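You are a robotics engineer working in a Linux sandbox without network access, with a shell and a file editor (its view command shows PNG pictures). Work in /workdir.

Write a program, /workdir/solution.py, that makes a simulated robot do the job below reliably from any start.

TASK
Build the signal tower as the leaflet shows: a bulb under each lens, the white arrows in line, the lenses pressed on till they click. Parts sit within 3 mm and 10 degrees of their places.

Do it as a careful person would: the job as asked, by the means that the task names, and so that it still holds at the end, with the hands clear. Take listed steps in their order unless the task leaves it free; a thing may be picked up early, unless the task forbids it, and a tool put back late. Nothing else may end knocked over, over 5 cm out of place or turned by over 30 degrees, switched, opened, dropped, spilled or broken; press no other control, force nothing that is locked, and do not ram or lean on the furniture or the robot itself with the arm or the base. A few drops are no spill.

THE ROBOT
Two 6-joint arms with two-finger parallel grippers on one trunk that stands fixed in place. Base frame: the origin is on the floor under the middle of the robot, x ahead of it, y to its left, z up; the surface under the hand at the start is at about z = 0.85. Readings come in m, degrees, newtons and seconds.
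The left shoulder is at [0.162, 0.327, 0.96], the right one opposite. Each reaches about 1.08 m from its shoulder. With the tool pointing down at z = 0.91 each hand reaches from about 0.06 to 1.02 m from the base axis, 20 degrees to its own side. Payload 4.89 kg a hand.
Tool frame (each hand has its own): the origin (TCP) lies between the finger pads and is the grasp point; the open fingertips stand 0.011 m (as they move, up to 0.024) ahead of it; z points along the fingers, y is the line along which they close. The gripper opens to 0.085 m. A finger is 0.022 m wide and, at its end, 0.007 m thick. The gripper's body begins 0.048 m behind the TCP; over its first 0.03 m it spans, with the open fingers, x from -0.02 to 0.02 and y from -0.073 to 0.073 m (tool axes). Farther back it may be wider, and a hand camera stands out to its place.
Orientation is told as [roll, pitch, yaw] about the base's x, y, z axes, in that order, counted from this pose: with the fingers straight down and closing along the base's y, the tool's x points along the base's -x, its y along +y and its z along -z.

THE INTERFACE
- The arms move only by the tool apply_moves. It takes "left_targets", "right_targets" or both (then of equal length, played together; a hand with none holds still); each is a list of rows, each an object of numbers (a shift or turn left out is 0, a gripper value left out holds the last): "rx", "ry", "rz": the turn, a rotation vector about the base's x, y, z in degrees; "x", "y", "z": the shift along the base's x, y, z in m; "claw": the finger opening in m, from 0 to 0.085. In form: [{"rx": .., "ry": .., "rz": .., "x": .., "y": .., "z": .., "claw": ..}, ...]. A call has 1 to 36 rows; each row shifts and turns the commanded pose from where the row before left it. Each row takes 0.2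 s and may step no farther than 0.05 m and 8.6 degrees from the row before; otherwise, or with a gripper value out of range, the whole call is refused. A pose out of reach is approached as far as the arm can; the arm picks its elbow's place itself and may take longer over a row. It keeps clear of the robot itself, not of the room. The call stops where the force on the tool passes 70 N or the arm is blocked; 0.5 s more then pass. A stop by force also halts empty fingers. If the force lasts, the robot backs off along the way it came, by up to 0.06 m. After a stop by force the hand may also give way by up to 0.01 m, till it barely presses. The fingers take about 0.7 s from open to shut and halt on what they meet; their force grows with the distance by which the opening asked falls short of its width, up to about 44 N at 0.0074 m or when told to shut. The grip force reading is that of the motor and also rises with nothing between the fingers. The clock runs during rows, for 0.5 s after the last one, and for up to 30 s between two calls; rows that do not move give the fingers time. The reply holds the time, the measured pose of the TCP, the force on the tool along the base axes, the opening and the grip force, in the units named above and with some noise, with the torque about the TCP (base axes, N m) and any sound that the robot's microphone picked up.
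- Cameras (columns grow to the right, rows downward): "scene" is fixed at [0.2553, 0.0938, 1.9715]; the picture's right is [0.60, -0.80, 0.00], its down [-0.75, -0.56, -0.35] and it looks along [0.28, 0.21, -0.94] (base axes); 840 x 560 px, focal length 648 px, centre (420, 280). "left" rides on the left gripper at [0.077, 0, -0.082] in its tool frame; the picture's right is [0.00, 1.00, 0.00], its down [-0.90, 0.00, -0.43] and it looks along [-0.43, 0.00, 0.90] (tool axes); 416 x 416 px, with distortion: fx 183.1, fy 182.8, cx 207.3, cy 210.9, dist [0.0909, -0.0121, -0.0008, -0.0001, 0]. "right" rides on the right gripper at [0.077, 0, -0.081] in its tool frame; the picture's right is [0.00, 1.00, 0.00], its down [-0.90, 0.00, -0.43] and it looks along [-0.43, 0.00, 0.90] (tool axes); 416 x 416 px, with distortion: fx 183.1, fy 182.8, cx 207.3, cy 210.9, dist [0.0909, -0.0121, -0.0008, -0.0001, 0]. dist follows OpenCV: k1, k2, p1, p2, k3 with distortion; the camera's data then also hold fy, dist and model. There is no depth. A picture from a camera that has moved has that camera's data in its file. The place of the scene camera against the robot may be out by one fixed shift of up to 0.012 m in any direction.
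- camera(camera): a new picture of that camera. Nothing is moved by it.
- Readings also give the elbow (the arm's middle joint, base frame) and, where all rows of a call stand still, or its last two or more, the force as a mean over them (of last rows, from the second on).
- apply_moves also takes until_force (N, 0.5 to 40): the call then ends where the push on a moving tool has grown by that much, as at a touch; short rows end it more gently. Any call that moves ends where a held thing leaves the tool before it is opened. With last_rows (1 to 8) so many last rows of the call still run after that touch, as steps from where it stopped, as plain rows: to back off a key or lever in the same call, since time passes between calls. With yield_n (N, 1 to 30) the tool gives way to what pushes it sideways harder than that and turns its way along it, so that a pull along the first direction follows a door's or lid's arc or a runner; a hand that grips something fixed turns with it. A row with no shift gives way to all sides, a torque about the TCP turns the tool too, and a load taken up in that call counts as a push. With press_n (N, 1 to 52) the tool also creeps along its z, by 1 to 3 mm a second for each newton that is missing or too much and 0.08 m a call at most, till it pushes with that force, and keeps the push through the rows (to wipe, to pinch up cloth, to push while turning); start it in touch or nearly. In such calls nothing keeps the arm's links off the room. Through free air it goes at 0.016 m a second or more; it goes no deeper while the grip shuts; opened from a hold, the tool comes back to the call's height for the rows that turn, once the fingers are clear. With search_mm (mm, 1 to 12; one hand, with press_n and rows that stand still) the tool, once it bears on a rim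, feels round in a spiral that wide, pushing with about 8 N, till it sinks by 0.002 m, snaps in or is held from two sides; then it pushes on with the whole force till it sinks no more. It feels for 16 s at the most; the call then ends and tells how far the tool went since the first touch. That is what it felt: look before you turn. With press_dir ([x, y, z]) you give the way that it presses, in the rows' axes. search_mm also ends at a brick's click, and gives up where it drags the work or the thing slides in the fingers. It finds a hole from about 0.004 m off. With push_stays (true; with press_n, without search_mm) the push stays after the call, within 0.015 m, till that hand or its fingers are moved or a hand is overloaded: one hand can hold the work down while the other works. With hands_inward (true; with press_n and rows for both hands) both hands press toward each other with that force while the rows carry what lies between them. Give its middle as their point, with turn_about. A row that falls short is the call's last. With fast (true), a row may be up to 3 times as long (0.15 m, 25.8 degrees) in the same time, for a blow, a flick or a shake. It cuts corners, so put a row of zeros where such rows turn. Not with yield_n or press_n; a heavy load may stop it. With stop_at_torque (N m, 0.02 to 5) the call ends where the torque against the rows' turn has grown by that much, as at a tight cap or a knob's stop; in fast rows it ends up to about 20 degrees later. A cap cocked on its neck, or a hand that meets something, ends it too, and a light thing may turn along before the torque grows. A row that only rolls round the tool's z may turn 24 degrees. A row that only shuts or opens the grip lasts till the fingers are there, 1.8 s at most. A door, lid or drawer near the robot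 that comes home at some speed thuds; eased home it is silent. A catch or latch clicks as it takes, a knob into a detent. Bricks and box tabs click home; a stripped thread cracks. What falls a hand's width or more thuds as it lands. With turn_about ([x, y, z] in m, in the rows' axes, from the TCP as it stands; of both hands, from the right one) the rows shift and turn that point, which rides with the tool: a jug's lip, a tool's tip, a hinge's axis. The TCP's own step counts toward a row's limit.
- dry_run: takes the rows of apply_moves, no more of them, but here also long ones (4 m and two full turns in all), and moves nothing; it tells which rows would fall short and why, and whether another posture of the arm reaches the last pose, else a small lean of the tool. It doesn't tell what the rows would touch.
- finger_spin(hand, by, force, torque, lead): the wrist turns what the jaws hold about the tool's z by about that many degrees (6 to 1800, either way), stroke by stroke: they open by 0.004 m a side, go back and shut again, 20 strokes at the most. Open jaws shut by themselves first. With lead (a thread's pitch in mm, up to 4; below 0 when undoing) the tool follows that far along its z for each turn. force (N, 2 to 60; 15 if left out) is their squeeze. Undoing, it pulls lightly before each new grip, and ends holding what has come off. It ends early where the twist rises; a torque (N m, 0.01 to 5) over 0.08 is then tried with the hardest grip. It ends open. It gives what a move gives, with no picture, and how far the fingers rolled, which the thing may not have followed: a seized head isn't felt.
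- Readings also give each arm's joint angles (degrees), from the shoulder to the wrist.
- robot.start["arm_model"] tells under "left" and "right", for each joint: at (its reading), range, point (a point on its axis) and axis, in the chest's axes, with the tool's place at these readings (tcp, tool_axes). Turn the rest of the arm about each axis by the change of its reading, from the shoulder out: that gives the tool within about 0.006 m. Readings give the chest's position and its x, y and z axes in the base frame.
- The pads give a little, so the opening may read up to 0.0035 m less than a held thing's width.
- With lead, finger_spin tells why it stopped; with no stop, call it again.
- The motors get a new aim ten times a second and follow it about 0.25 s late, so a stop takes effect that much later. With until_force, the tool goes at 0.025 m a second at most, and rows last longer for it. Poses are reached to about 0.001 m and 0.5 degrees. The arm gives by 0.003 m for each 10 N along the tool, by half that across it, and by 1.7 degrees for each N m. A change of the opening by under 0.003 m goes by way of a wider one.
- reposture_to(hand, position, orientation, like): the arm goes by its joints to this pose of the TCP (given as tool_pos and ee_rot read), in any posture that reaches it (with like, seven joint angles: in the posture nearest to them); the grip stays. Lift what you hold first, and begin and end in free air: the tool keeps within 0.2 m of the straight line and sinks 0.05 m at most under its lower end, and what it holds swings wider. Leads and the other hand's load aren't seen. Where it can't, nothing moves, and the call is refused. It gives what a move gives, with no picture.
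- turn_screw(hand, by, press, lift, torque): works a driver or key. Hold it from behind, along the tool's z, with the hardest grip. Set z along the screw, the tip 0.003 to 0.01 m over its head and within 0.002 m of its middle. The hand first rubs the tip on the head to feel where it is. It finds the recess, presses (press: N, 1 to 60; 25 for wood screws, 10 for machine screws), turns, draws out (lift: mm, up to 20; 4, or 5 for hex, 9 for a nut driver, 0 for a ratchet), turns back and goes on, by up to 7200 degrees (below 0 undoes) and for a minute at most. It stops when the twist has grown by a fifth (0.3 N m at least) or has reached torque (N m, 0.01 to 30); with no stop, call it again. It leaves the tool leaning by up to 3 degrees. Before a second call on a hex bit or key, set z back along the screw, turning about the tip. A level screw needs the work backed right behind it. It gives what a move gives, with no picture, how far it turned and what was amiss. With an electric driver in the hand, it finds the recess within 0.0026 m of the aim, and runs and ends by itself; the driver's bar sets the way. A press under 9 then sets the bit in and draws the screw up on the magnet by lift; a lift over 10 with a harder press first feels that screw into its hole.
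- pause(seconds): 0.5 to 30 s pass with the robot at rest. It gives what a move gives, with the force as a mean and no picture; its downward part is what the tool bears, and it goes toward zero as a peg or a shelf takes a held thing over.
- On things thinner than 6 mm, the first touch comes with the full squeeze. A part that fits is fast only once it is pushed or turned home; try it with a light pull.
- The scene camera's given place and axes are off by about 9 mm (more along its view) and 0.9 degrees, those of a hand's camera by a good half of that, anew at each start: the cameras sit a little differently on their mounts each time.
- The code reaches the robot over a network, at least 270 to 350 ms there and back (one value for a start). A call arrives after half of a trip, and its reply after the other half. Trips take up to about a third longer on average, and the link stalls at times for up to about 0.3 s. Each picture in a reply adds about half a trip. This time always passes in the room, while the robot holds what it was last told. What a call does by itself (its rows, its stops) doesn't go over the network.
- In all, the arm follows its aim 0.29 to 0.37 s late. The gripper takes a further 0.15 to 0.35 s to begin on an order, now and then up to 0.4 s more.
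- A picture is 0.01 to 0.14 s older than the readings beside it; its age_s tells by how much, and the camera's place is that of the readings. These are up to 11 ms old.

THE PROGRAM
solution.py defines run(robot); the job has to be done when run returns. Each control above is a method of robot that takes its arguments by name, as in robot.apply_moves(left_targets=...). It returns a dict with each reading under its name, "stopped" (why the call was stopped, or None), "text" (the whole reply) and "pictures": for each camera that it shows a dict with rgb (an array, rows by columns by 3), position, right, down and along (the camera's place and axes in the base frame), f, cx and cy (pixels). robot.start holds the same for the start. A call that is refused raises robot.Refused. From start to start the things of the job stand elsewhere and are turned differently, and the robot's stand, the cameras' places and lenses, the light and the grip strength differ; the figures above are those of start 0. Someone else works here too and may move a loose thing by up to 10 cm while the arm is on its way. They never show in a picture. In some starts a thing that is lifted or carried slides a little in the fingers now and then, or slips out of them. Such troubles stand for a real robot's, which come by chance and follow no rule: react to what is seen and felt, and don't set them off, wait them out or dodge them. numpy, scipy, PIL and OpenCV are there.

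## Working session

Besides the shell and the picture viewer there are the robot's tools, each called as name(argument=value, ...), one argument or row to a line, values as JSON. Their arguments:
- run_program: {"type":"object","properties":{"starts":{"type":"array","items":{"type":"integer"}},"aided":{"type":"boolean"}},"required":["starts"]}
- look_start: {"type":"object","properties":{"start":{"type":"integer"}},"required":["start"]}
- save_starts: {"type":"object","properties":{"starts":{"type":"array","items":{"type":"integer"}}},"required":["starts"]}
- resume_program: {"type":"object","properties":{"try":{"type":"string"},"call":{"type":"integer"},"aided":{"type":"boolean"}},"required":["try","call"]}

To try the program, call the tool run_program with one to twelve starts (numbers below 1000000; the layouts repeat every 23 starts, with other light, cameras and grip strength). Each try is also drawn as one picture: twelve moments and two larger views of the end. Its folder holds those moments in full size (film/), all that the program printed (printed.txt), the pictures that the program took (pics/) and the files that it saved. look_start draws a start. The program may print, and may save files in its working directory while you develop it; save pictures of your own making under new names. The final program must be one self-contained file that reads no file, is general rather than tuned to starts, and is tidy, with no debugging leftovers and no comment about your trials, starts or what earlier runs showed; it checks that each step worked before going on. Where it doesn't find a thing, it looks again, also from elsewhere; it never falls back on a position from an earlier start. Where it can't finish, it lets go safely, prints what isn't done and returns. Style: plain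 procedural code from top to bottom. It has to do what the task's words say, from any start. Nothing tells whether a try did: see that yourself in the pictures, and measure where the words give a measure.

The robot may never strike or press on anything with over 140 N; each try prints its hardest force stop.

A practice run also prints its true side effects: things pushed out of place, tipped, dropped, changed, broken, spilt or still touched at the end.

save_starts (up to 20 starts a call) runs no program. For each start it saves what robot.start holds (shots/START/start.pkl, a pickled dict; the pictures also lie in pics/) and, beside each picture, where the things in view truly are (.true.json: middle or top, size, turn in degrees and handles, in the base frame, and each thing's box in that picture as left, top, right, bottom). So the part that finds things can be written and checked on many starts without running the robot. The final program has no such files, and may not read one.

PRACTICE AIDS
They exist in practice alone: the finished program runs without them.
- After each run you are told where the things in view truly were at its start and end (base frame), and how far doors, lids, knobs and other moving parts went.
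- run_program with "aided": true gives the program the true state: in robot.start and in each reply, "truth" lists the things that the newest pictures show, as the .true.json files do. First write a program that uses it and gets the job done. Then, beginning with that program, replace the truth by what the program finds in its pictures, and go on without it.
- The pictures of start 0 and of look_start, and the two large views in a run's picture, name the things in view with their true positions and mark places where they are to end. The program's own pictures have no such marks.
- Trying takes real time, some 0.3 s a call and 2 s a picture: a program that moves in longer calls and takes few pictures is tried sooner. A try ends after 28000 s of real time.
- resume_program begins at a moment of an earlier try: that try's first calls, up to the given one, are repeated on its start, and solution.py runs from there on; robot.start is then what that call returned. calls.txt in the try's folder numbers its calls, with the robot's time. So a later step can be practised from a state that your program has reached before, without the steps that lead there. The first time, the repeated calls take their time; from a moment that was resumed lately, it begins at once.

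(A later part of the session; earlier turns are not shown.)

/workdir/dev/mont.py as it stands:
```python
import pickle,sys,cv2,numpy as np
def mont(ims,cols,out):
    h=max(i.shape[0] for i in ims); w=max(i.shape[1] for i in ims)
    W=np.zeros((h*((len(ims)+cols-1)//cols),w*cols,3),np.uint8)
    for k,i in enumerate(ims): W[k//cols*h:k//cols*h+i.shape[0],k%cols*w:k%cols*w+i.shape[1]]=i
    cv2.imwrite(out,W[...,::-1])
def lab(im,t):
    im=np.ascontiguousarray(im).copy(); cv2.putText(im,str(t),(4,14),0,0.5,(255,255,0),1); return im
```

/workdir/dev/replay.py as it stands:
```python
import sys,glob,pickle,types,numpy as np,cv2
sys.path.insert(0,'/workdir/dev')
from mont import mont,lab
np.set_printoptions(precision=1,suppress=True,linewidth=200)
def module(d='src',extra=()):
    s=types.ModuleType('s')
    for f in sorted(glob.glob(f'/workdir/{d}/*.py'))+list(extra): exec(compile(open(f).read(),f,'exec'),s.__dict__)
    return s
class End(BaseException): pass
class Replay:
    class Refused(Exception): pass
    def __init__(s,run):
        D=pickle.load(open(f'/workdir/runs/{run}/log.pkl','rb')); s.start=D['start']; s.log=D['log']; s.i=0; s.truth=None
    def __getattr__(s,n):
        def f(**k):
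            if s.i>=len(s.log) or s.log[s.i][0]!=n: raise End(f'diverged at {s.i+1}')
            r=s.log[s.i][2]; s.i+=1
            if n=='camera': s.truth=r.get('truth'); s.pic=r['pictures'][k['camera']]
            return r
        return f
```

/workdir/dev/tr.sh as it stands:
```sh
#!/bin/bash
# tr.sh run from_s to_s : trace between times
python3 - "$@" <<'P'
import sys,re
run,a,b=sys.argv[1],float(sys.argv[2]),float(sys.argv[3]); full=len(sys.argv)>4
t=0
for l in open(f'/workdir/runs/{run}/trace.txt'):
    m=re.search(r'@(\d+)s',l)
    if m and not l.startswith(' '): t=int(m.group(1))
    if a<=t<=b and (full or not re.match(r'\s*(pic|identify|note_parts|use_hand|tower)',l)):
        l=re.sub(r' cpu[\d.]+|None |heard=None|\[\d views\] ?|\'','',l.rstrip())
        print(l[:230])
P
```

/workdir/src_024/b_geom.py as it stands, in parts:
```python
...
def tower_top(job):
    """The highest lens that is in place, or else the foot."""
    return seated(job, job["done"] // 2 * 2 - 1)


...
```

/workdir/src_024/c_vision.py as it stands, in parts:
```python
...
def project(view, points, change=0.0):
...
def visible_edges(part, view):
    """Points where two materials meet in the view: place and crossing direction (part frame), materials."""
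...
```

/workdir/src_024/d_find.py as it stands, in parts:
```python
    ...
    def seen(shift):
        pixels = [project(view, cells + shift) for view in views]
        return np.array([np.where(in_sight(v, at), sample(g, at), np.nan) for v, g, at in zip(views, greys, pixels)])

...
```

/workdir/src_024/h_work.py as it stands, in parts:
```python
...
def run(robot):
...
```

run_program(
  starts=[135,136,137,140,141,142,144,148,150,154,157,171],
)

```text
start 135: the program ran to its end; ended at 586 s after 226 calls; force stops 0; side effects: none; picture: runs/024_start135/film.png
truly, at the start (base frame, m): bulb middle [0.955, -0.054, 0.865], turned 23.0 degrees; bulb middle [0.731, 0.045, 0.865], turned -166.0 degrees; bulb middle [0.705, -0.262, 0.877], turned -87.0 degrees; green lens middle [0.659, -0.389, 0.874], turned 73.0 degrees; orange lens middle [0.677, -0.051, 0.874], turned -97.0 degrees; red lens middle [0.545, -0.358, 0.871], turned 116.0 degrees; tower foot middle [0.742, -0.148, 0.903], turned -135.0 degrees; black cylinder middle [0.796, -0.278, 0.909], turned -24.0 degrees; black cylinder middle [0.796, -0.351, 0.909], turned 13.0 degrees; grey kit board middle [0.739, -0.145, 0.86], turned -135.0 degrees; black cylinder middle [0.87, -0.276, 0.909], turned -61.0 degrees
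truly, at the end (base frame, m): bulb middle [0.742, -0.148, 1.032], turned 32.0 degrees; bulb middle [0.742, -0.148, 0.952], turned -154.0 degrees; bulb middle [0.743, -0.148, 0.992], turned -84.0 degrees; green lens middle [0.743, -0.148, 0.961], turned -134.0 degrees; orange lens middle [0.743, -0.148, 1.001], turned -133.0 degrees; red lens middle [0.743, -0.148, 1.038], turned -134.0 degrees
The tower is built.
heard [(118, 'snap'), (169, 'snap'), (223, 'snap')]

start 136: the program ran to its end; ended at 2982 s after 1116 calls; force stops 0; side effects: none; picture: runs/024_start136/film.png
truly, at the start (base frame, m): bulb middle [0.395, 0.408, 0.865], turned 10.0 degrees; bulb middle [0.396, 0.549, 0.865], turned 40.0 degrees; bulb middle [0.519, 0.643, 0.865], turned 46.0 degrees; green lens middle [0.632, 0.186, 0.874], turned -4.0 degrees; orange lens middle [0.536, 0.552, 0.886], turned -30.0 degrees; red lens middle [0.476, 0.122, 0.883], turned 18.0 degrees; tower foot middle [0.53, 0.37, 0.903], turned -90.0 degrees; grey kit board middle [0.525, 0.37, 0.86], turned -90.0 degrees; black cylinder middle [0.711, 0.264, 0.909], turned 58.0 degrees; black cylinder middle [0.66, 0.317, 0.909], turned 21.0 degrees
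truly, at the end (base frame, m): bulb middle [0.794, 0.784, 0.858], turned 115.0 degrees; bulb middle [0.647, 0.28, 0.858], turned 163.0 degrees; green lens middle [0.633, 0.438, 0.875], turned 112.0 degrees; orange lens middle [0.536, 0.552, 0.886], turned -30.0 degrees; red lens middle [0.476, 0.122, 0.883], turned 18.0 degrees; tower foot middle [0.506, 0.394, 0.903], turned -65.0 degrees; grey kit board middle [0.525, 0.37, 0.86], turned -90.0 degrees
truly, parts that move: loose front film margin turns from -100 (shut) to 100 (open) degrees: 0.1 at the start, 0.1 to 0.1 on the way, 0.1 at the end
The green slipped from the fingers.
Not done: green, bulb, orange, bulb, red
heard [(466, 'thud')]

start 137: the program ran to its end; ended at 509 s after 189 calls; force stops 0; side effects: none; picture: runs/024_start137/film.png
truly, at the start (base frame, m): bulb middle [0.722, 0.086, 0.877], turned -79.0 degrees; bulb middle [0.738, -0.16, 0.865], turned 44.0 degrees; bulb middle [0.946, 0.109, 0.877], turned -116.0 degrees; green lens middle [0.587, -0.013, 0.881], turned 112.0 degrees; orange lens middle [0.788, 0.195, 0.874], turned -135.0 degrees; red lens middle [0.541, -0.095, 0.883], turned -38.0 degrees
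truly, at the end (base frame, m): green lens middle [0.742, -0.007, 0.961], turned -135.0 degrees; orange lens middle [0.742, -0.007, 1.001], turned -134.0 degrees; red lens middle [0.742, -0.007, 1.038], turned -135.0 degrees
truly, parts that move: loose front film margin turns from -100 (shut) to 100 (open) degrees: 0.1 at the start, 0.1 to 0.1 on the way, 0.1 at the end
The tower is built.
heard [(84, 'snap'), (135, 'snap'), (186, 'snap')]

start 140: the program ran to its end; ended at 931 s after 328 calls; force stops 0; side effects: none; picture: runs/024_start140/film.png
truly, at the start (base frame, m): bulb middle [0.409, 0.502, 0.858], turned 93.0 degrees; bulb middle [0.615, 0.622, 0.865], turned -38.0 degrees; bulb middle [0.643, 0.455, 0.865], turned -106.0 degrees; green lens middle [0.529, 0.171, 0.886], turned 82.0 degrees; orange lens middle [0.568, 0.323, 0.886], turned -170.0 degrees; red lens middle [0.411, 0.303, 0.871], turned -10.0 degrees; tower foot middle [0.53, 0.42, 0.903], turned -90.0 degrees; grey kit board middle [0.525, 0.42, 0.86], turned -90.0 degrees
truly, at the end (base frame, m): green lens middle [0.53, 0.42, 0.961], turned -89.0 degrees; orange lens middle [0.53, 0.42, 1.001], turned -88.0 degrees; red lens middle [0.53, 0.42, 1.038], turned -89.0 degrees; tower foot middle [0.53, 0.42, 0.903], turned -90.0 degrees; grey kit board middle [0.525, 0.42, 0.86], turned -90.0 degrees
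truly, parts that move: emergency stop button slides from 0 (shut) to 5 (open) mm: 0 at the start, 0 to 0 on the way, 0 at the end
The red slipped from the fingers.
The tower is built.
heard [(106, 'snap'), (164, 'snap'), (325, 'snap')]

start 141: the program ran to its end; ended at 606 s after 217 calls; force stops 0; side effects: none; picture: runs/024_start141/film.png
truly, at the start (base frame, m): bulb middle [0.589, 0.651, 0.858], turned -8.0 degrees; bulb middle [0.408, 0.31, 0.865], turned -85.0 degrees; bulb middle [0.615, 0.528, 0.865], turned -74.0 degrees; green lens middle [0.627, 0.446, 0.88], turned 87.0 degrees; orange lens middle [0.485, 0.236, 0.886], turned 142.0 degrees; red lens middle [0.381, 0.505, 0.871], turned -11.0 degrees; tower foot middle [0.53, 0.37, 0.903], turned -90.0 degrees; grey kit board middle [0.525, 0.37, 0.86], turned -90.0 degrees; black cylinder middle [0.759, 0.424, 0.909], turned -53.0 degrees; loose back film margin middle [0.674, 0.901, 1.019], turned to -0.0 degrees (shut -100.0, open 100.0); black cylinder middle [0.71, 0.37, 0.909], turned -16.0 degrees; emergency stop button middle [0.538, 0.936, 0.995], slid to 0.0 (shut 0.0, open 0.005); black cylinder middle [0.813, 0.478, 0.909], turned -90.0 degrees; black cylinder middle [0.66, 0.317, 0.909], turned 21.0 degrees; black cylinder middle [0.762, 0.319, 0.909], turned 95.0 degrees; wooden dowel middle [0.573, 0.94, 0.899], turned -55.0 degrees
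truly, at the end (base frame, m): green lens middle [0.53, 0.37, 0.961], turned -89.0 degrees; orange lens middle [0.53, 0.37, 1.001], turned -89.0 degrees; red lens middle [0.53, 0.37, 1.038], turned -89.0 degrees; tower foot middle [0.53, 0.37, 0.903], turned -90.0 degrees; grey kit board middle [0.525, 0.37, 0.86], turned -90.0 degrees
truly, parts that move: loose back film margin turns from -100 (shut) to 100 (open) degrees: -0 at the start, -0 to -0 on the way, -0 at the end; emergency stop button slides from 0 (shut) to 5 (open) mm: 0 at the start, 0 to 0 on the way, 0 at the end; loose front film margin turns from -100 (shut) to 100 (open) degrees: 0.1 at the start, 0.1 to 0.1 on the way, 0.1 at the end
The tower is built.
heard [(77, 'snap'), (129, 'snap'), (214, 'snap')]

start 142: the program ran to its end; ended at 563 s after 203 calls; force stops 0; side effects: none; picture: runs/024_start142/film.png
truly, at the start (base frame, m): bulb middle [0.391, 0.475, 0.865], turned -165.0 degrees; bulb middle [0.384, 0.593, 0.858], turned -87.0 degrees; bulb middle [0.507, 0.461, 0.877], turned -79.0 degrees; green lens middle [0.485, 0.124, 0.886], turned -146.0 degrees; orange lens middle [0.572, 0.249, 0.886], turned 63.0 degrees; red lens middle [0.577, 0.077, 0.871], turned -12.0 degrees; tower foot middle [0.53, 0.37, 0.903], turned -90.0 degrees; grey kit board middle [0.525, 0.37, 0.86], turned -90.0 degrees; black cylinder middle [0.66, 0.317, 0.909], turned 21.0 degrees; black cylinder middle [0.71, 0.37, 0.909], turned -16.0 degrees; black cylinder middle [0.711, 0.264, 0.909], turned 58.0 degrees; black cylinder middle [0.759, 0.424, 0.909], turned -53.0 degrees
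truly, at the end (base frame, m): green lens middle [0.53, 0.37, 0.961], turned -92.0 degrees; orange lens middle [0.53, 0.37, 1.001], turned -91.0 degrees; red lens middle [0.53, 0.37, 1.038], turned -89.0 degrees; tower foot middle [0.53, 0.37, 0.903], turned -90.0 degrees; grey kit board middle [0.525, 0.37, 0.86], turned -90.0 degrees
truly, parts that move: emergency stop button slides from 0 (shut) to 5 (open) mm: 0 at the start, 0 to 0 on the way, 0 at the end; loose front film margin turns from -100 (shut) to 100 (open) degrees: 0.1 at the start, 0.1 to 0.1 on the way, 0.1 at the end
The tower is built.
heard [(70, 'snap'), (125, 'snap'), (200, 'snap')]

start 144: the program ran to its end; ended at 566 s after 211 calls; force stops 0; side effects: none; picture: runs/024_start144/film.png
truly, at the start (base frame, m): bulb middle [0.532, 0.57, 0.865], turned -80.0 degrees; bulb middle [0.671, 0.657, 0.858], turned 2.0 degrees; bulb middle [0.506, 0.199, 0.865], turned 151.0 degrees; green lens middle [0.528, 0.366, 0.881], turned 170.0 degrees; orange lens middle [0.727, 0.558, 0.88], turned 163.0 degrees; red lens middle [0.52, 0.44, 0.871], turned -97.0 degrees; tower foot middle [0.63, 0.37, 0.903], turned -90.0 degrees; grey kit board middle [0.625, 0.37, 0.86], turned -90.0 degrees
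truly, at the end (base frame, m): green lens middle [0.63, 0.37, 0.961], turned -88.0 degrees; orange lens middle [0.63, 0.37, 1.001], turned -89.0 degrees; red lens middle [0.63, 0.37, 1.038], turned -92.0 degrees
truly, parts that move: emergency stop button slides from 0 (shut) to 5 (open) mm: 0 at the start, 0 to 0 on the way, 0 at the end; loose front film margin turns from -100 (shut) to 100 (open) degrees: 0.1 at the start, 0.1 to 0.1 on the way, 0.1 at the end
The tower is built.
heard [(70, 'snap'), (123, 'snap'), (208, 'snap')]

start 148: the program ran to its end; ended at 660 s after 235 calls; force stops 0; side effects: none; picture: runs/024_start148/film.png
truly, at the start (base frame, m): bulb middle [0.384, 0.613, 0.865], turned -11.0 degrees; bulb middle [0.527, 0.348, 0.877], turned -178.0 degrees; bulb middle [0.413, 0.471, 0.865], turned 8.0 degrees; green lens middle [0.631, 0.23, 0.88], turned 48.0 degrees; orange lens middle [0.465, 0.295, 0.886], turned 77.0 degrees; red lens middle [0.382, 0.126, 0.871], turned 87.0 degrees; tower foot middle [0.53, 0.42, 0.903], turned -90.0 degrees; grey kit board middle [0.525, 0.42, 0.86], turned -90.0 degrees; black cylinder middle [0.71, 0.42, 0.909], turned -16.0 degrees; black cylinder middle [0.66, 0.367, 0.909], turned 21.0 degrees; black cylinder middle [0.759, 0.474, 0.909], turned -53.0 degrees; black cylinder middle [0.813, 0.528, 0.909], turned -90.0 degrees; black cylinder middle [0.762, 0.369, 0.909], turned 95.0 degrees; black cylinder middle [0.712, 0.314, 0.909], turned 58.0 degrees
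truly, at the end (base frame, m): green lens middle [0.53, 0.42, 0.961], turned -91.0 degrees; orange lens middle [0.53, 0.42, 1.001], turned -90.0 degrees; red lens middle [0.53, 0.42, 1.038], turned -89.0 degrees; tower foot middle [0.53, 0.42, 0.903], turned -90.0 degrees; grey kit board middle [0.525, 0.42, 0.86], turned -90.0 degrees
The tower is built.
heard [(85, 'snap'), (140, 'snap'), (157, 'pop'), (169, 'snap'), (232, 'snap')]

start 150: the program ran to its end; ended at 613 s after 220 calls; force stops 0; side effects: none; picture: runs/024_start150/film.png
truly, at the start (base frame, m): bulb middle [0.403, 0.454, 0.865], turned -85.0 degrees; bulb middle [0.418, 0.193, 0.865], turned 146.0 degrees; bulb middle [0.505, 0.648, 0.858], turned 171.0 degrees; green lens middle [0.496, 0.124, 0.886], turned 25.0 degrees; orange lens middle [0.511, 0.274, 0.886], turned -97.0 degrees; red lens middle [0.601, 0.115, 0.878], turned 11.0 degrees; tower foot middle [0.53, 0.37, 0.903], turned -90.0 degrees; grey kit board middle [0.525, 0.37, 0.86], turned -90.0 degrees; black cylinder middle [0.66, 0.317, 0.909], turned 21.0 degrees; black cylinder middle [0.71, 0.37, 0.909], turned -16.0 degrees
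truly, at the end (base frame, m): green lens middle [0.53, 0.37, 0.961], turned -90.0 degrees; orange lens middle [0.53, 0.37, 1.001], turned -93.0 degrees; red lens middle [0.53, 0.37, 1.038], turned -90.0 degrees; tower foot middle [0.53, 0.37, 0.903], turned -90.0 degrees; grey kit board middle [0.525, 0.37, 0.86], turned -90.0 degrees
truly, parts that move: loose front film margin turns from -100 (shut) to 100 (open) degrees: 0.1 at the start, 0.1 to 0.1 on the way, 0.1 at the end
The tower is built.
heard [(75, 'snap'), (126, 'snap'), (217, 'snap')]

start 154: the program ran to its end; ended at 488 s after 192 calls; force stops 0; side effects: none; picture: runs/024_start154/film.png
truly, at the start (base frame, m): bulb middle [0.906, -0.174, 0.865], turned -33.0 degrees; bulb middle [0.632, -0.164, 0.865], turned 110.0 degrees; bulb middle [0.863, 0.102, 0.865], turned -22.0 degrees; green lens middle [0.774, -0.261, 0.886], turned -42.0 degrees; orange lens middle [1.023, -0.081, 0.88], turned -160.0 degrees; red lens middle [0.691, -0.29, 0.883], turned -39.0 degrees; black cylinder middle [0.867, -0.278, 0.909], turned -24.0 degrees; tower foot middle [0.813, -0.148, 0.903], turned -135.0 degrees; black cylinder middle [0.867, -0.351, 0.909], turned 13.0 degrees; grey kit board middle [0.81, -0.145, 0.86], turned -135.0 degrees
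truly, at the end (base frame, m): bulb middle [0.813, -0.149, 1.032], turned 118.0 degrees; bulb middle [0.814, -0.148, 0.952], turned -14.0 degrees; green lens middle [0.813, -0.148, 0.961], turned -136.0 degrees; orange lens middle [0.813, -0.148, 1.001], turned -135.0 degrees; red lens middle [0.813, -0.148, 1.038], turned -137.0 degrees
truly, parts that move: emergency stop button slides from 0 (shut) to 5 (open) mm: 0 at the start, 0 to 0 on the way, 0 at the end; loose back film margin turns from -100 (shut) to 100 (open) degrees: -0 at the start, -0 to -0 on the way, -0 at the end
The tower is built.
heard [(70, 'snap'), (138, 'snap'), (189, 'snap')]

start 157: the program ran to its end; ended at 634 s after 232 calls; force stops 0; side effects: none; picture: runs/024_start157/film.png
truly, at the start (base frame, m): bulb middle [0.72, -0.1, 0.865], turned 154.0 degrees; bulb middle [0.812, -0.03, 0.877], turned 89.0 degrees; bulb middle [0.799, -0.253, 0.877], turned -19.0 degrees; green lens middle [0.612, -0.375, 0.874], turned 61.0 degrees; orange lens middle [1.0, -0.103, 0.874], turned 101.0 degrees; red lens middle [0.577, -0.143, 0.871], turned -86.0 degrees; black cylinder middle [0.867, -0.351, 0.909], turned 13.0 degrees; black cylinder middle [0.867, -0.278, 0.909], turned -24.0 degrees
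truly, at the end (base frame, m): bulb middle [0.814, -0.148, 0.952], turned 97.0 degrees; bulb middle [0.813, -0.148, 0.992], turned -10.0 degrees; green lens middle [0.813, -0.148, 0.961], turned -135.0 degrees; orange lens middle [0.813, -0.148, 1.001], turned -133.0 degrees; red lens middle [0.813, -0.148, 1.038], turned -134.0 degrees
truly, parts that move: emergency stop button slides from 0 (shut) to 5 (open) mm: 0 at the start, 0 to 0 on the way, 0 at the end
The tower is built.
heard [(76, 'snap'), (144, 'snap'), (229, 'snap')]

start 171: the program ran to its end; ended at 660 s after 239 calls; force stops 0; side effects: none; picture: runs/024_start171/film.png
truly, at the start (base frame, m): bulb middle [0.384, 0.613, 0.865], turned -11.0 degrees; bulb middle [0.527, 0.348, 0.877], turned -178.0 degrees; bulb middle [0.413, 0.471, 0.865], turned 8.0 degrees; green lens middle [0.631, 0.23, 0.88], turned 48.0 degrees; orange lens middle [0.465, 0.295, 0.886], turned 77.0 degrees; red lens middle [0.382, 0.126, 0.871], turned 87.0 degrees; tower foot middle [0.53, 0.42, 0.903], turned -90.0 degrees; grey kit board middle [0.525, 0.42, 0.86], turned -90.0 degrees; black cylinder middle [0.66, 0.367, 0.909], turned 21.0 degrees; black cylinder middle [0.71, 0.42, 0.909], turned -16.0 degrees
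truly, at the end (base frame, m): green lens middle [0.53, 0.42, 0.961], turned -90.0 degrees; orange lens middle [0.53, 0.42, 1.001], turned -89.0 degrees; red lens middle [0.53, 0.42, 1.038], turned -90.0 degrees; tower foot middle [0.53, 0.42, 0.903], turned -90.0 degrees; grey kit board middle [0.525, 0.42, 0.86], turned -90.0 degrees
truly, parts that move: emergency stop button slides from 0 (shut) to 5 (open) mm: 0 at the start, 0 to 0 on the way, 0 at the end; loose back film margin turns from -100 (shut) to 100 (open) degrees: -0 at the start, -0 to -0 on the way, -0 at the end
The tower is built.
heard [(75, 'snap'), (130, 'snap'), (236, 'snap')]
```

View /workdir/runs/024_start136/film.png

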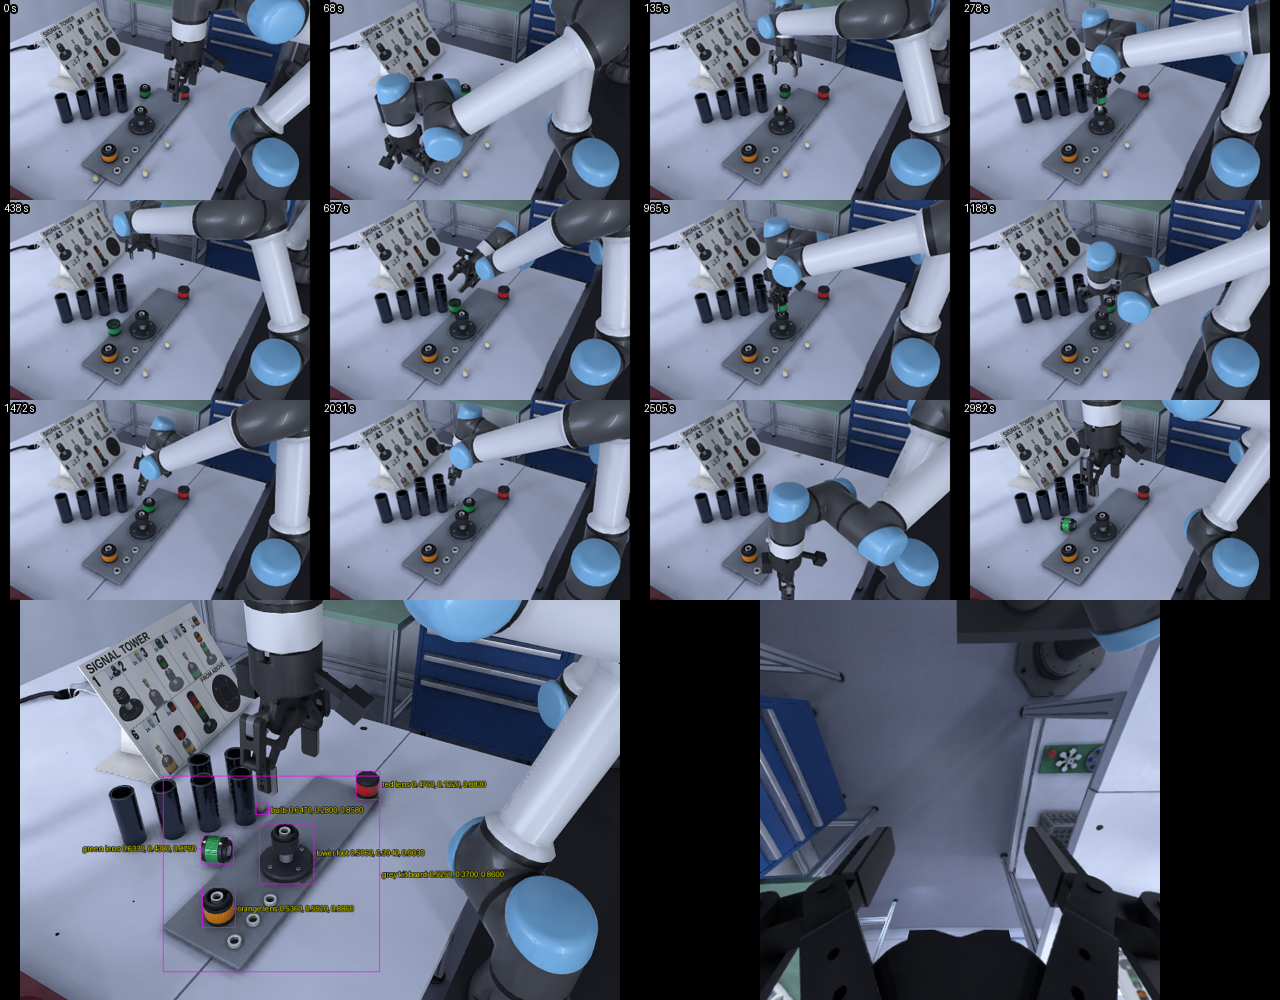

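```bash
cd /workdir; dev/tr.sh 024_start136 0 480 | grep -v "look_at" | cut -c1-230 | head -90
```

```text
survey [0.5, 0.37, 0.862] 177 -> True  @45s
  calibrate -> True [528.488, 370.901, 849.564][3.311, -0.066, -0.55, 4.88, -3.511, 3.747][-1.079, 0.85, 0.062] @27s
  calibrate [10 views] -> True [528.813, 370.865, 851.169][2.861, -0.269, -1.772, 1.998, -2.378, 3.458][-1.109, 0.887, 0.512] @45s
examine bulb(517.6 644.3 865.6 t0 a37 s0.83) -> bulb(517.7 644.0 865.1 t0 a37 s0.85) @59s
plan_move bulb(517.7 644.0 865.1 t0 a37 s0.85) -> [grip(0.0 0.0 23.2 lean-0.0 spin-60 w0.041 c0) bulb(528.8 370.9 953.2 t0 a31*)]  @59s
insert bulb(528.8 370.9 953.2 t0 a31*) -> True  @99s
  measure_load view -> grip(-1.1 0.1 23.8 lean-0.6 spin-60 w0.041 c0)bulb(528.9 370.0 976.9 t1 a31) @83s
  lower bulb(529.0 370.8 953.2 t0 a31*) 0.0130 -> 0.0047  @90s
    #35 {until_force: 2} touch pos[0.5299, 0.3709, 0.9812] F[-0.1, -0.4, 0.3] gap0.0157 
  #36 {press_n: 6, yield_n: 1}  pos[0.5304, 0.3706, 0.9754] F[-0.8, -0.6, 5.9] gap0.0157 
finish_step  -> True  @109s
examine green(630.7 186.5 874.2 t1 a37 s0.76) -> green(630.7 186.7 875.0 t0 a-94* s0.83) @137s
plan_move green(630.7 186.7 875.0 t0 a-94* s0.83) -> [grip(0.0 0.0 9.0 lean-0.0 spin-0 w0.075 c0) green(529.0 370.8 962.1 t0 a-179*)]  @137s
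insert green(529.0 370.8 962.1 t0 a-179*) -> False  @212s
  measure_load view -> grip(-0.6 0.0 9.4 lean-0.4 spin0 w0.075 c0)green(529.1 371.0 986.6 t0 a-179) @165s
  lower green(531.9 368.1 962.1 t0 a-179*) 0.0120 0.0043 -> 0.0080  @170s
    #63 {until_force: 2} touch pos[0.5325, 0.3667, 0.979] F[0.2, 0.3, 0.2] gap0.0495 
  measure_load view -> grip(-0.6 -0.2 9.5 lean-0.3 spin0 w0.075 c0)green(531.6 368.2 986.1 t0 a-180) @174s
  lower green(530.1 368.0 962.1 t0 a-179*) 0.0120 0.0043 -> 0.0060  @180s
    #68 {until_force: 2} touch pos[0.5309, 0.3682, 0.9771] F[-0.2, 0.7, 0.4] gap0.0495 
  measure_load view -> grip(-0.3 -0.0 9.4 lean-0.4 spin0 w0.075 c0)green(532.7 368.1 986.5 t0 a-180) @184s
  lower green(534.1 368.2 962.1 t0 a-179*) 0.0120 0.0043 -> 0.0074  @190s
    #73 {until_force: 2} touch pos[0.5348, 0.368, 0.9784] F[0.0, 0.4, 0.7] gap0.0495 
  measure_load view -> grip(-0.5 -0.3 9.4 lean-0.3 spin0 w0.075 c0)green(532.2 367.7 986.2 t0 a-179) @194s
  lower green(527.9 368.1 962.1 t0 a-179*) 0.0120 0.0043 -> 0.0063  @200s
    #78 {until_force: 2} touch pos[0.5294, 0.3683, 0.9773] F[0.7, 0.9, 1.1] gap0.0495 
  measure_load view -> grip(-0.9 0.2 9.1 lean-0.4 spin0 w0.075 c0)green(532.1 368.5 986.4 t1 a-180) @204s
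  lower green(537.0 368.3 962.1 t0 a-179*) 0.0120 0.0043 -> 0.0076  @210s
    #83 {until_force: 2} touch pos[0.5373, 0.3675, 0.9783] F[0.8, -0.1, -0.4] gap0.0495 
put_away green(630.7 186.8 875.0 t0 a-94* s0.83) -> True  @230s
  set_down green(543.9 228.4 887.1 t0 a-179) -> True  @230s
    measure_load view -> grip(-0.2 0.2 8.9 lean-0.3 spin-0 w0.075 c0)green(542.6 228.2 947.6 t0 a-180) @216s
    lower green(543.9 228.4 887.1 t0 a-179) 0.0060 -> 0.0003  @224s
      #88 {until_force: 2} touch pos[0.5447, 0.2272, 0.8958] F[0.4, 0.4, 1.0] gap0.0495 
examine green(543.9 228.4 887.1 t0 a-179) -> green(543.6 228.1 886.9 t0 a-179* s0.83) @236s
plan_move green(543.6 228.1 886.9 t0 a-179* s0.83) -> [grip(0.0 0.0 9.0 lean-0.0 spin-0 w0.075 c0) green(532.6 368.3 962.1 t0 a-179*)]  @236s
insert green(532.6 368.3 962.1 t0 a-179*) -> True  @309s
  measure_load view -> grip(-0.8 0.1 3.9 lean0.2 spin-0 w0.075 c0)green(533.7 368.2 991.9 t0 a-179) @261s
  lower green(532.1 368.2 962.1 t0 a-179*) 0.0120 0.0043 -> 0.0079  @266s
    #105 {until_force: 2} touch pos[0.5328, 0.3675, 0.9734] F[-0.2, 0.2, 0.1] gap0.0491 
  measure_load view -> grip(-0.8 0.1 3.9 lean0.2 spin-0 w0.075 c0)green(532.3 368.6 985.6 t0 a-179) @270s
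  lower green(530.5 368.3 962.1 t0 a-179*) 0.0120 0.0043 -> 0.0077  @276s
    #110 {until_force: 2} touch pos[0.5304, 0.3659, 0.9732] F[-0.5, -0.1, 1.4] gap0.0491 
  measure_load view -> grip(-0.8 0.1 3.9 lean0.2 spin-0 w0.075 c0)green(532.7 368.3 985.7 t0 a-180) @280s
  lower green(534.9 368.3 962.1 t0 a-179*) 0.0120 0.0043 -> 0.0076  @285s
    #115 {until_force: 2} touch pos[0.5349, 0.3678, 0.9731] F[0.5, -0.1, 0.1] gap0.0491 
  measure_load view -> grip(-0.8 0.1 3.9 lean0.2 spin-0 w0.075 c0)green(532.7 367.4 986.0 t0 a-180) @289s
  lower green(528.3 368.2 962.1 t0 a-179*) 0.0120 0.0043 -> 0.0063  @295s
    #120 {until_force: 2} touch pos[0.5287, 0.368, 0.9718] F[0.3, 0.9, 0.3] gap0.0491 
  measure_load view -> grip(-1.0 0.2 13.8 lean-6.5 spin0 w0.075 c0)green(532.4 368.0 976.7 t7 a-179) @299s
  lower green(537.1 368.4 962.1 t0 a-179*) 0.0120 0.0043 -> 0.0053  @306s
finish_step  -> False  @319s
examine green(596.5 450.3 890.5 t178 a-120 s0.67) -> green(594.4 451.7 886.8 t180 a148 s0.78) @460s
plan_move green(594.4 451.7 886.8 t180 a148 s0.78) -> [grip(1.4 0.0 5.5 lean135.0 spin30 w0.075 c31) green(564.0 228.6 888.0 t90 a151)]  @460s
```

```bash
cd /workdir; dev/tr.sh 024_start136 100 213 x | cut -c1-200 | head -40; cd dev; cat > x8.py <<'E'
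from replay import *
import copy
s=module('src_024'); ft=s.follow_tower; ims=[]; data=[]
def draw(v,p,col,im):
    pts=s.visible_edges(p,v)[0]; px=s.project(v,p['middle']+pts@p['axes'].T)
    for q in px: cv2.circle(im,tuple(np.round((q+.5)*4).astype(int)),1,col,-1)
def hook(job,views,hiding):
    data.append(copy.deepcopy(({k:x for k,x in job.items() if k not in('robot','views')},views,hiding)))
    v=views[0]; raw=cv2.resize(np.clip(v['rgb']**.6*220,0,255).astype(np.uint8),None,fx=4,fy=4,interpolation=cv2.INTER_CUBIC); im=raw.copy()
    draw(v,s.tower_top(job),(255,0,0),im); ft(job,views,hiding); draw(v,s.tower_top(job),(0,255,255),im)
    ims.append(np.hstack([raw[700:1400,480:1180],im[700:1400,480:1180]]))
    if len(ims)==3: raise End()
s.follow_tower=hook
try: s.run(Replay('024_start136'))
except End as e: print(e)
pickle.dump(data,open('snap/follow_136.pkl','wb'))
cv2.imwrite('../v/a.png',np.vstack(ims[:2])[...,::-1])
E
OMP_NUM_THREADS=1 python3 x8.py
```

```text
finish_step  -> True  @109s
    pic #40
    pic #42
    pic #44
  identify bulb [0.529, 0.371, 0.953] 0.0200 -> bulb(529.2 371.5 951.8 t0 a37 s0.87)  @109s
use_hand left ->  @109s
examine green(630.7 186.5 874.2 t1 a37 s0.76) -> green(630.7 186.7 875.0 t0 a-94* s0.83) @137s
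    pic #46
    pic #48
  identify green [0.631, 0.186, 0.874] 0.0160 -> green(630.7 186.7 875.2 t0 a37 s0.82)  @119s
    pic #50
  identify green [0.631, 0.186, 0.874] 0.0160 -> green(630.8 186.7 874.9 t0 a37 s0.83)  @124s
    pic #53
  identify green [0.631, 0.186, 0.874] 0.0160 -> green(630.7 186.7 875.0 t0 a37 s0.83)  @137s
  note_parts -> bulb(393.4 409.4 865.5 t0 a37 s0.83) bulb(394.6 550.2 865.6 t0 a37 s0.82) green(630.7 186.7 875.0 t0 a-94* s0.83) orange(534.6 553.0 887.2 t1 a38 s0.70) red(474.0 123.1 883.3 t1 a37 s0
    identify green [0.647, 0.276, 0.876] 0.0300 ->  @137s
    identify bulb [0.629, 0.333, 0.876] 0.0300 ->  @137s
    identify bulb [0.626, 0.364, 0.876] 0.0300 ->  @137s
plan_move green(630.7 186.7 875.0 t0 a-94* s0.83) -> [grip(0.0 0.0 9.0 lean-0.0 spin-0 w0.075 c0) green(529.0 370.8 962.1 t0 a-179*)]  @137s
pick_up green(630.7 186.7 875.0 t0 a-94* s0.83) grip(0.0 0.0 9.0 lean-0.0 spin-0 w0.075 c0) #55 -> True green(630.7 186.8 875.0 t0 a-94* s0.83) @160s
  note_parts -> bulb(393.4 409.4 865.5 t0 a37 s0.83) bulb(394.6 550.2 865.6 t0 a37 s0.82) green(630.7 186.7 875.0 t0 a-94* s0.83) orange(534.6 553.0 887.2 t1 a38 s0.70) red(474.0 123.1 883.3 t1 a37 s0
    identify green [0.667, 0.376, 0.876] 0.0300 ->  @148s
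insert green(529.0 370.8 962.1 t0 a-179*) -> False  @212s
  pic #61
  measure_load view -> grip(-0.6 0.0 9.4 lean-0.4 spin0 w0.075 c0)green(529.1 371.0 986.6 t0 a-179) @165s
  tower -> [531.873, 368.108, 851.169] @165s
  lower green(531.9 368.1 962.1 t0 a-179*) 0.0120 0.0043 -> 0.0080  @170s
    #63 {until_force: 2} touch pos[0.5325, 0.3667, 0.979] F[0.2, 0.3, 0.2] gap0.0495 
  pic #66
  measure_load view -> grip(-0.6 -0.2 9.5 lean-0.3 spin0 w0.075 c0)green(531.6 368.2 986.1 t0 a-180) @174s
  tower -> [532.289, 368.036, 851.169] @174s
  lower green(530.1 368.0 962.1 t0 a-179*) 0.0120 0.0043 -> 0.0060  @180s
    #68 {until_force: 2} touch pos[0.5309, 0.3682, 0.9771] F[-0.2, 0.7, 0.4] gap0.0495 
  pic #71
  measure_load view -> grip(-0.3 -0.0 9.4 lean-0.4 spin0 w0.075 c0)green(532.7 368.1 986.5 t0 a-180) @184s
  tower -> [531.94, 368.175, 851.169] @184s
  lower green(534.1 368.2 962.1 t0 a-179*) 0.0120 0.0043 -> 0.0074  @190s
    #73 {until_force: 2} touch pos[0.5348, 0.368, 0.9784] F[0.0, 0.4, 0.7] gap0.0495 
  pic #76
  measure_load view -> grip(-0.5 -0.3 9.4 lean-0.3 spin0 w0.075 c0)green(532.2 367.7 986.2 t0 a-179) @194s
```

View /workdir/v/a.png

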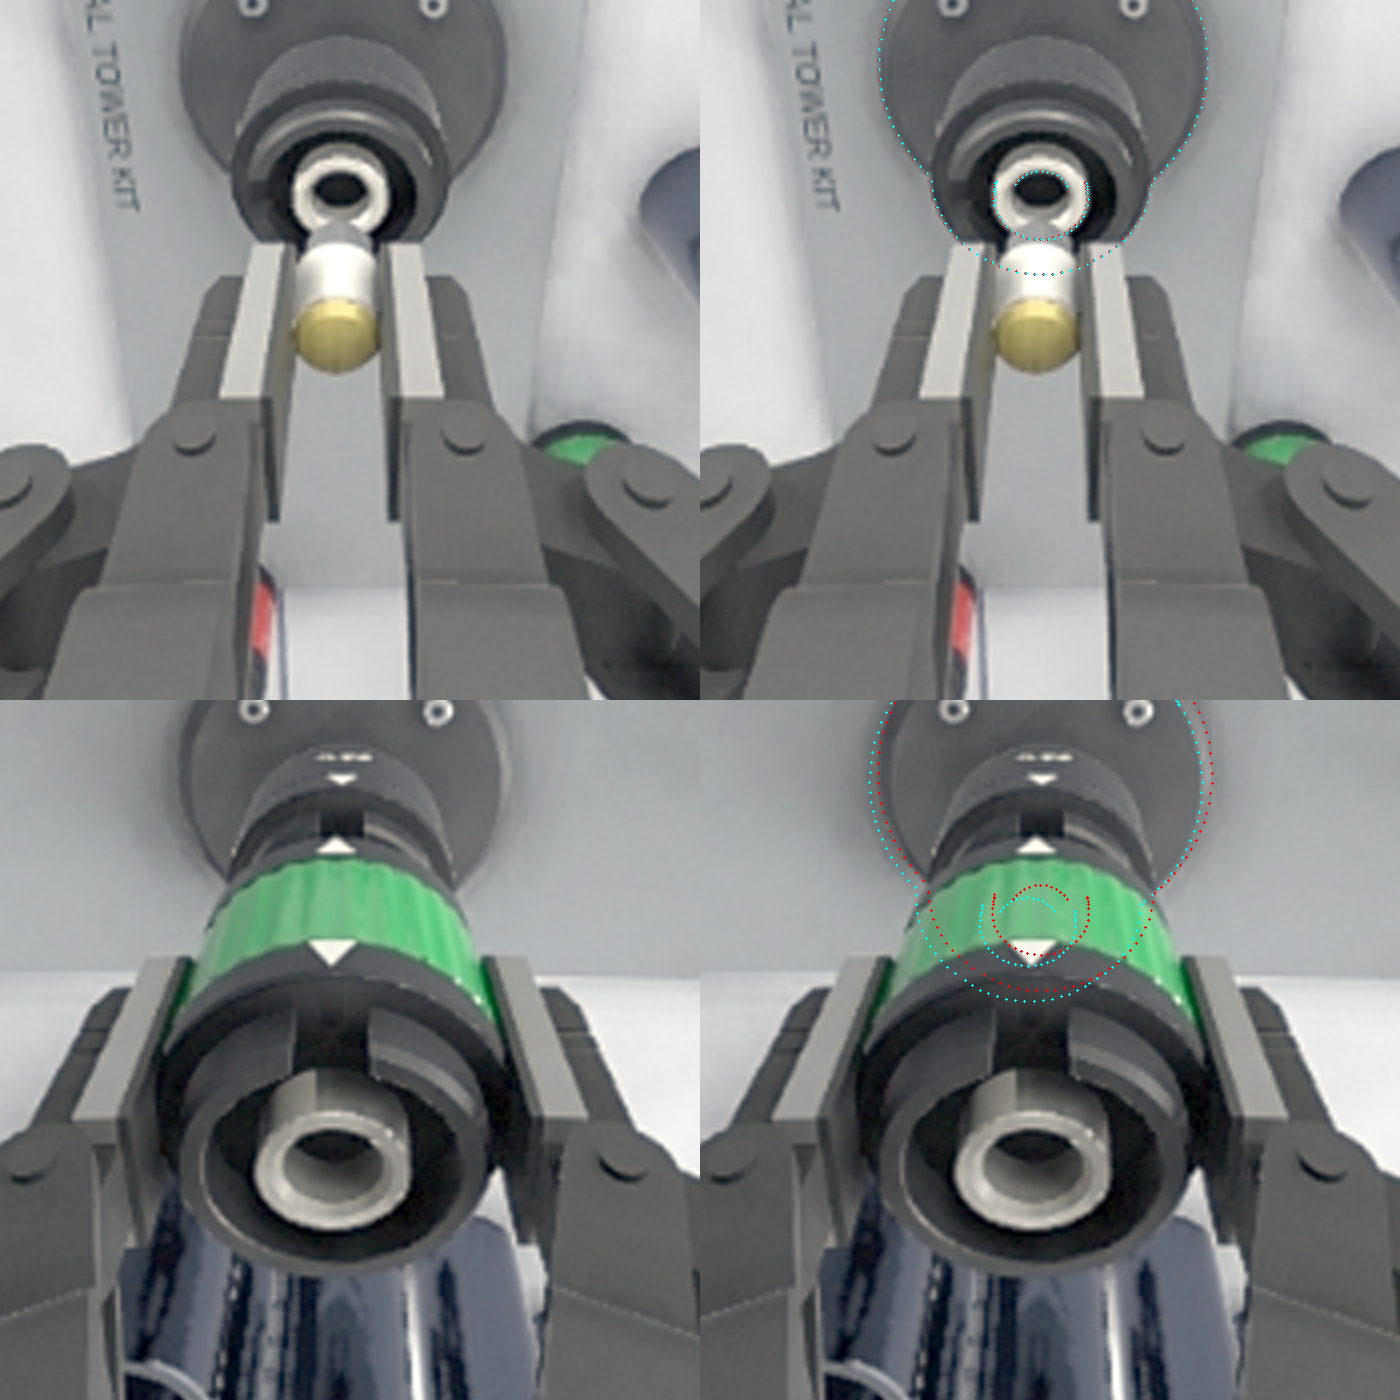

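```bash
cd /workdir && dev/tr.sh 024_start136 461 1320 | grep -v "look_at\|^examine\|^ *lower\|touch pos" | cut -c1-170 | head -70; python3 - <<'E'
import re,glob,numpy as np
np.set_printoptions(precision=2,suppress=True,linewidth=200)
D={}
for f in sorted(glob.glob('/workdir/runs/0*/trace.txt')):
    r=f.split('/')[3]
    if r<'015' or r[:3] in('019','020','021'): continue
    o=None; first=False; seen=set()
    for l in open(f):
        m=re.search(r'calibrate.*True \[(.*?)\]',l)
        if m: o=np.array(list(map(float,m.group(1).split(',')))); a=np.radians(0 if o[1]>300 else -45); R=np.array([[np.cos(a),-np.sin(a),0],[np.sin(a),np.cos(a),0],[0,0,1]])
        m=re.match(r'insert (\w+)\(\S+ \S+ (\S+)',l)
        if m: kind=m.group(1)+(str(int((float(m.group(2))-932)//40)) if m.group(1)=='bulb' else ''); first=kind not in seen; seen.add(kind)
        m=re.search(r'tower -> None \[(.*?)\]',l)
        if m and first: D.setdefault(kind,[]).append((r,(np.array(list(map(float,m.group(1).split(','))))-o)@R)); first=False
        m=re.search(r'identify (\w+) \[3 views\] .* 0.0200 -> \w+\((\S+) (\S+) (\S+)',l)
        if m: D.setdefault('seen '+kind,[]).append((r,(np.array(list(map(float,m.groups()[1:])))-o)@R))
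for k,v in sorted(D.items()):
    A=np.array([x[1] for x in v]); n=np.hypot(A[:,0],A[:,1])
    print(k,len(A),A.mean(0),A.std(0),[(v[i][0][-7:],A[i,:2].round(1).tolist()) for i in np.argsort(-n)[:4]])
E
```

```text
set_down green(564.0 228.6 888.0 t90 a151) -> True  @505s
  measure_load view -> grip(2.1 0.2 6.0 lean133.9 spin30 w0.075 c31)green(563.6 228.6 915.9 t89 a150) @493s
plan_move green(565.3 231.0 887.4 t89 a151 s0.80) -> [grip(1.4 0.0 8.4 lean45.0 spin-0 w0.075 c32) green(564.0 228.6 887.1 t0 a-29)]  @516s
set_down green(564.0 228.6 887.1 t0 a-29) -> True  @557s
  measure_load view -> grip(0.3 0.1 8.7 lean43.0 spin34 w0.075 c32)green(562.8 228.9 919.8 t2 a4) @545s
plan_move green(564.2 228.9 886.7 t0 a-30* s0.82) -> [grip(0.0 0.0 9.0 lean-0.0 spin-0 w0.075 c0) green(532.7 368.3 962.1 t0 a-179*)]  @571s
insert green(532.7 368.3 962.1 t0 a-179*) -> True  @639s
  measure_load view -> grip(1.0 -0.0 10.0 lean-0.1 spin1 w0.075 c0)green(532.9 368.0 984.8 t0 a-179) @610s
  measure_load view -> grip(0.8 -0.3 9.8 lean-0.1 spin1 w0.075 c0)green(533.0 368.1 986.4 t0 a-180) @619s
  measure_load view -> grip(0.8 -0.1 9.8 lean-0.0 spin1 w0.075 c0)green(532.5 368.3 986.5 t0 a-180) @628s
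finish_step  -> False  @649s
plan_move green(597.7 310.6 886.9 t179 a95 s0.79) -> [grip(-0.4 0.0 11.6 lean127.5 spin-165 w0.075 c151) green(564.0 228.6 888.0 t90 a151)]  @685s
set_down green(564.0 228.6 888.0 t90 a151) -> True  @734s
  measure_load view -> grip(-0.3 0.5 11.9 lean127.6 spin-165 w0.075 c151)green(563.6 227.6 903.8 t90 a150) @722s
plan_move green(564.1 228.5 887.6 t89 a150 s0.80) -> [grip(1.4 0.0 8.4 lean45.0 spin-0 w0.075 c31) green(564.0 228.6 887.1 t0 a-29)]  @744s
set_down green(564.0 228.6 887.1 t0 a-29) -> True  @784s
  measure_load view -> grip(0.9 -0.1 8.1 lean43.4 spin-0 w0.075 c31)green(563.5 228.3 919.9 t2 a-30) @772s
plan_move green(564.8 229.1 887.0 t0 a-86* s0.82) -> [grip(0.0 0.0 9.0 lean-0.0 spin-0 w0.075 c0) green(532.7 368.3 962.1 t0 a-179*)]  @812s
insert green(532.7 368.3 962.1 t0 a-179*) -> False  @882s
  measure_load view -> grip(-0.3 0.0 9.5 lean-0.2 spin0 w0.075 c0)green(533.0 368.6 985.3 t0 a-179) @837s
  measure_load view -> grip(-0.3 -0.1 9.4 lean-0.1 spin0 w0.075 c0)green(532.5 368.3 986.5 t0 a-179) @846s
  measure_load view -> grip(-0.5 -0.1 9.3 lean-0.2 spin0 w0.075 c0)green(532.9 368.5 986.5 t0 a-179) @855s
  measure_load view -> grip(-0.1 -0.1 9.8 lean0.1 spin0 w0.075 c0)green(532.6 368.4 985.7 t0 a-180) @865s
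  measure_load view -> grip(-0.3 -0.1 9.2 lean-0.1 spin0 w0.075 c0)green(532.9 367.5 986.3 t0 a-180) @875s
put_away green(564.7 229.1 887.0 t0 a-86* s0.82) -> True  @900s
  set_down green(544.0 228.4 887.1 t0 a-179) -> True  @900s
    measure_load view -> grip(-0.3 0.1 9.3 lean-0.2 spin0 w0.075 c0)green(544.5 227.9 947.1 t0 a-180) @887s
plan_move green(544.2 227.6 887.1 t0 a-180* s0.83) -> [grip(0.0 0.0 9.0 lean-0.0 spin-0 w0.075 c0) green(532.7 368.3 962.1 t0 a-179*)]  @907s
insert green(532.7 368.3 962.1 t0 a-179*) -> False  @977s
  measure_load view -> grip(-0.8 -0.1 9.8 lean0.1 spin0 w0.075 c0)green(533.7 367.8 985.1 t0 a-179) @932s
  measure_load view -> grip(-0.9 -0.3 9.6 lean0.0 spin0 w0.075 c0)green(532.7 368.3 985.9 t0 a-179) @941s
  measure_load view -> grip(-1.1 0.1 9.7 lean0.0 spin0 w0.075 c0)green(533.4 368.9 986.8 t0 a-179) @950s
  measure_load view -> grip(-0.9 -0.3 9.8 lean0.1 spin0 w0.075 c0)green(532.5 368.2 986.1 t0 a-180) @960s
  measure_load view -> grip(-0.6 -0.1 9.8 lean0.0 spin0 w0.075 c0)green(533.0 368.9 985.9 t0 a-179) @969s
put_away green(544.3 227.7 887.3 t0 a-180* s0.83) -> True  @996s
  set_down green(544.0 228.4 887.1 t0 a-179) -> True  @996s
    measure_load view -> grip(-0.6 -0.2 9.4 lean-0.1 spin0 w0.075 c0)green(544.1 228.0 948.0 t0 a-180) @982s
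plan_move green(543.8 228.0 887.0 t0 a-180* s0.83) -> [grip(0.0 0.0 9.0 lean-0.0 spin-0 w0.075 c0) green(532.7 368.3 962.1 t0 a-179*)]  @1003s
insert green(532.7 368.3 962.1 t0 a-179*) -> False  @1071s
  measure_load view -> grip(-1.3 -0.1 10.3 lean0.0 spin-0 w0.075 c0)green(533.9 368.0 985.6 t0 a-179) @1026s
  measure_load view -> grip(-1.3 -0.0 10.1 lean-0.2 spin-0 w0.075 c0)green(532.7 368.4 986.7 t0 a-180) @1035s
  measure_load view -> grip(-1.1 0.2 10.1 lean-0.1 spin-0 w0.075 c0)green(531.8 368.2 986.1 t0 a-179) @1044s
  measure_load view -> grip(-1.1 -0.0 10.3 lean-0.1 spin-0 w0.075 c0)green(532.6 368.1 986.3 t0 a-179) @1054s
  measure_load view -> grip(-1.2 -0.1 10.2 lean-0.1 spin-0 w0.075 c0)green(532.7 367.8 986.2 t0 a-179) @1063s
put_away green(543.8 228.1 887.1 t0 a-180* s0.83) -> True  @1089s
  set_down green(544.0 228.4 887.1 t0 a-179) -> True  @1089s
    measure_load view -> grip(-1.2 -0.1 9.9 lean-0.3 spin-0 w0.075 c0)green(544.2 227.8 948.0 t0 a180) @1076s
plan_move green(544.4 228.0 887.0 t0 a-179* s0.83) -> [grip(0.0 0.0 9.0 lean-0.0 spin-0 w0.075 c0) green(532.7 368.3 962.1 t0 a-179*)]  @1096s
insert green(532.7 368.3 962.1 t0 a-179*) -> False  @1165s
  measure_load view -> grip(-0.3 0.2 9.4 lean0.2 spin0 w0.075 c0)green(533.7 368.0 986.0 t0 a-179) @1120s
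  measure_load view -> grip(-0.5 -0.0 9.7 lean0.2 spin0 w0.075 c0)green(533.1 368.7 985.6 t0 a-179) @1129s
  measure_load view -> grip(-0.3 -0.1 9.7 lean0.2 spin0 w0.075 c0)green(532.5 368.2 986.6 t0 a-180) @1139s
  measure_load view -> grip(-0.5 -0.0 9.2 lean0.2 spin0 w0.075 c0)green(533.2 368.1 986.4 t0 a-180) @1148s
  measure_load view -> grip(-0.5 0.2 9.3 lean0.2 spin0 w0.075 c0)green(533.3 368.0 986.2 t0 a-179) @1158s
put_away green(544.5 228.0 887.0 t0 a-179* s0.83) -> False  @1169s
  set_down green(544.0 228.4 887.1 t0 a-179) -> False  @1169s
    travel [0.543, 0.228, 0.956]  -> False  @1169s
      #466 {} stopped in row 13 (left hand): the held thing left the tool; the commanded pose is now the measured one pos[0.5438, 0.2375, 0.9622] F[-1.0, 0.0, 0.0] gap0.0
  set_down green(544.5 228.0 887.0 t0 a-179* s0.83) -> False  @1169s
recover  ->  @1216s
  finish_step  -> False  @1183s
  finish_step  -> False  @1196s
plan_move bulb(394.9 549.9 864.9 t0 a37 s0.86) -> [grip(0.0 0.0 23.2 lean-0.0 spin-105 w0.041 c0) bulb(532.7 368.3 953.2 t0 a31*)]  @1231s
insert bulb(532.7 368.3 953.2 t0 a31*) -> True  @1273s
  measure_load view -> grip(-1.0 -0.0 25.1 lean-0.6 spin-105 w0.041 c0)bulb(533.0 368.0 974.8 t0 a30) @1254s
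  #504 {press_n: 6, yield_n: 1}  pos[0.5338, 0.3679, 0.9748] F[-0.2, -0.9, 4.9] gap0.0156 
finish_step  -> False  @1283s
plan_move bulb(393.7 408.7 864.9 t0 a37 s0.85) -> [grip(0.0 0.0 23.2 lean-0.0 spin-105 w0.041 c0) bulb(532.7 368.3 953.2 t0 a31*)]  @1291sTraceback (most recent call last):
  File "<stdin>", line 16, in <module>
NameError: name 'kind' is not defined
```

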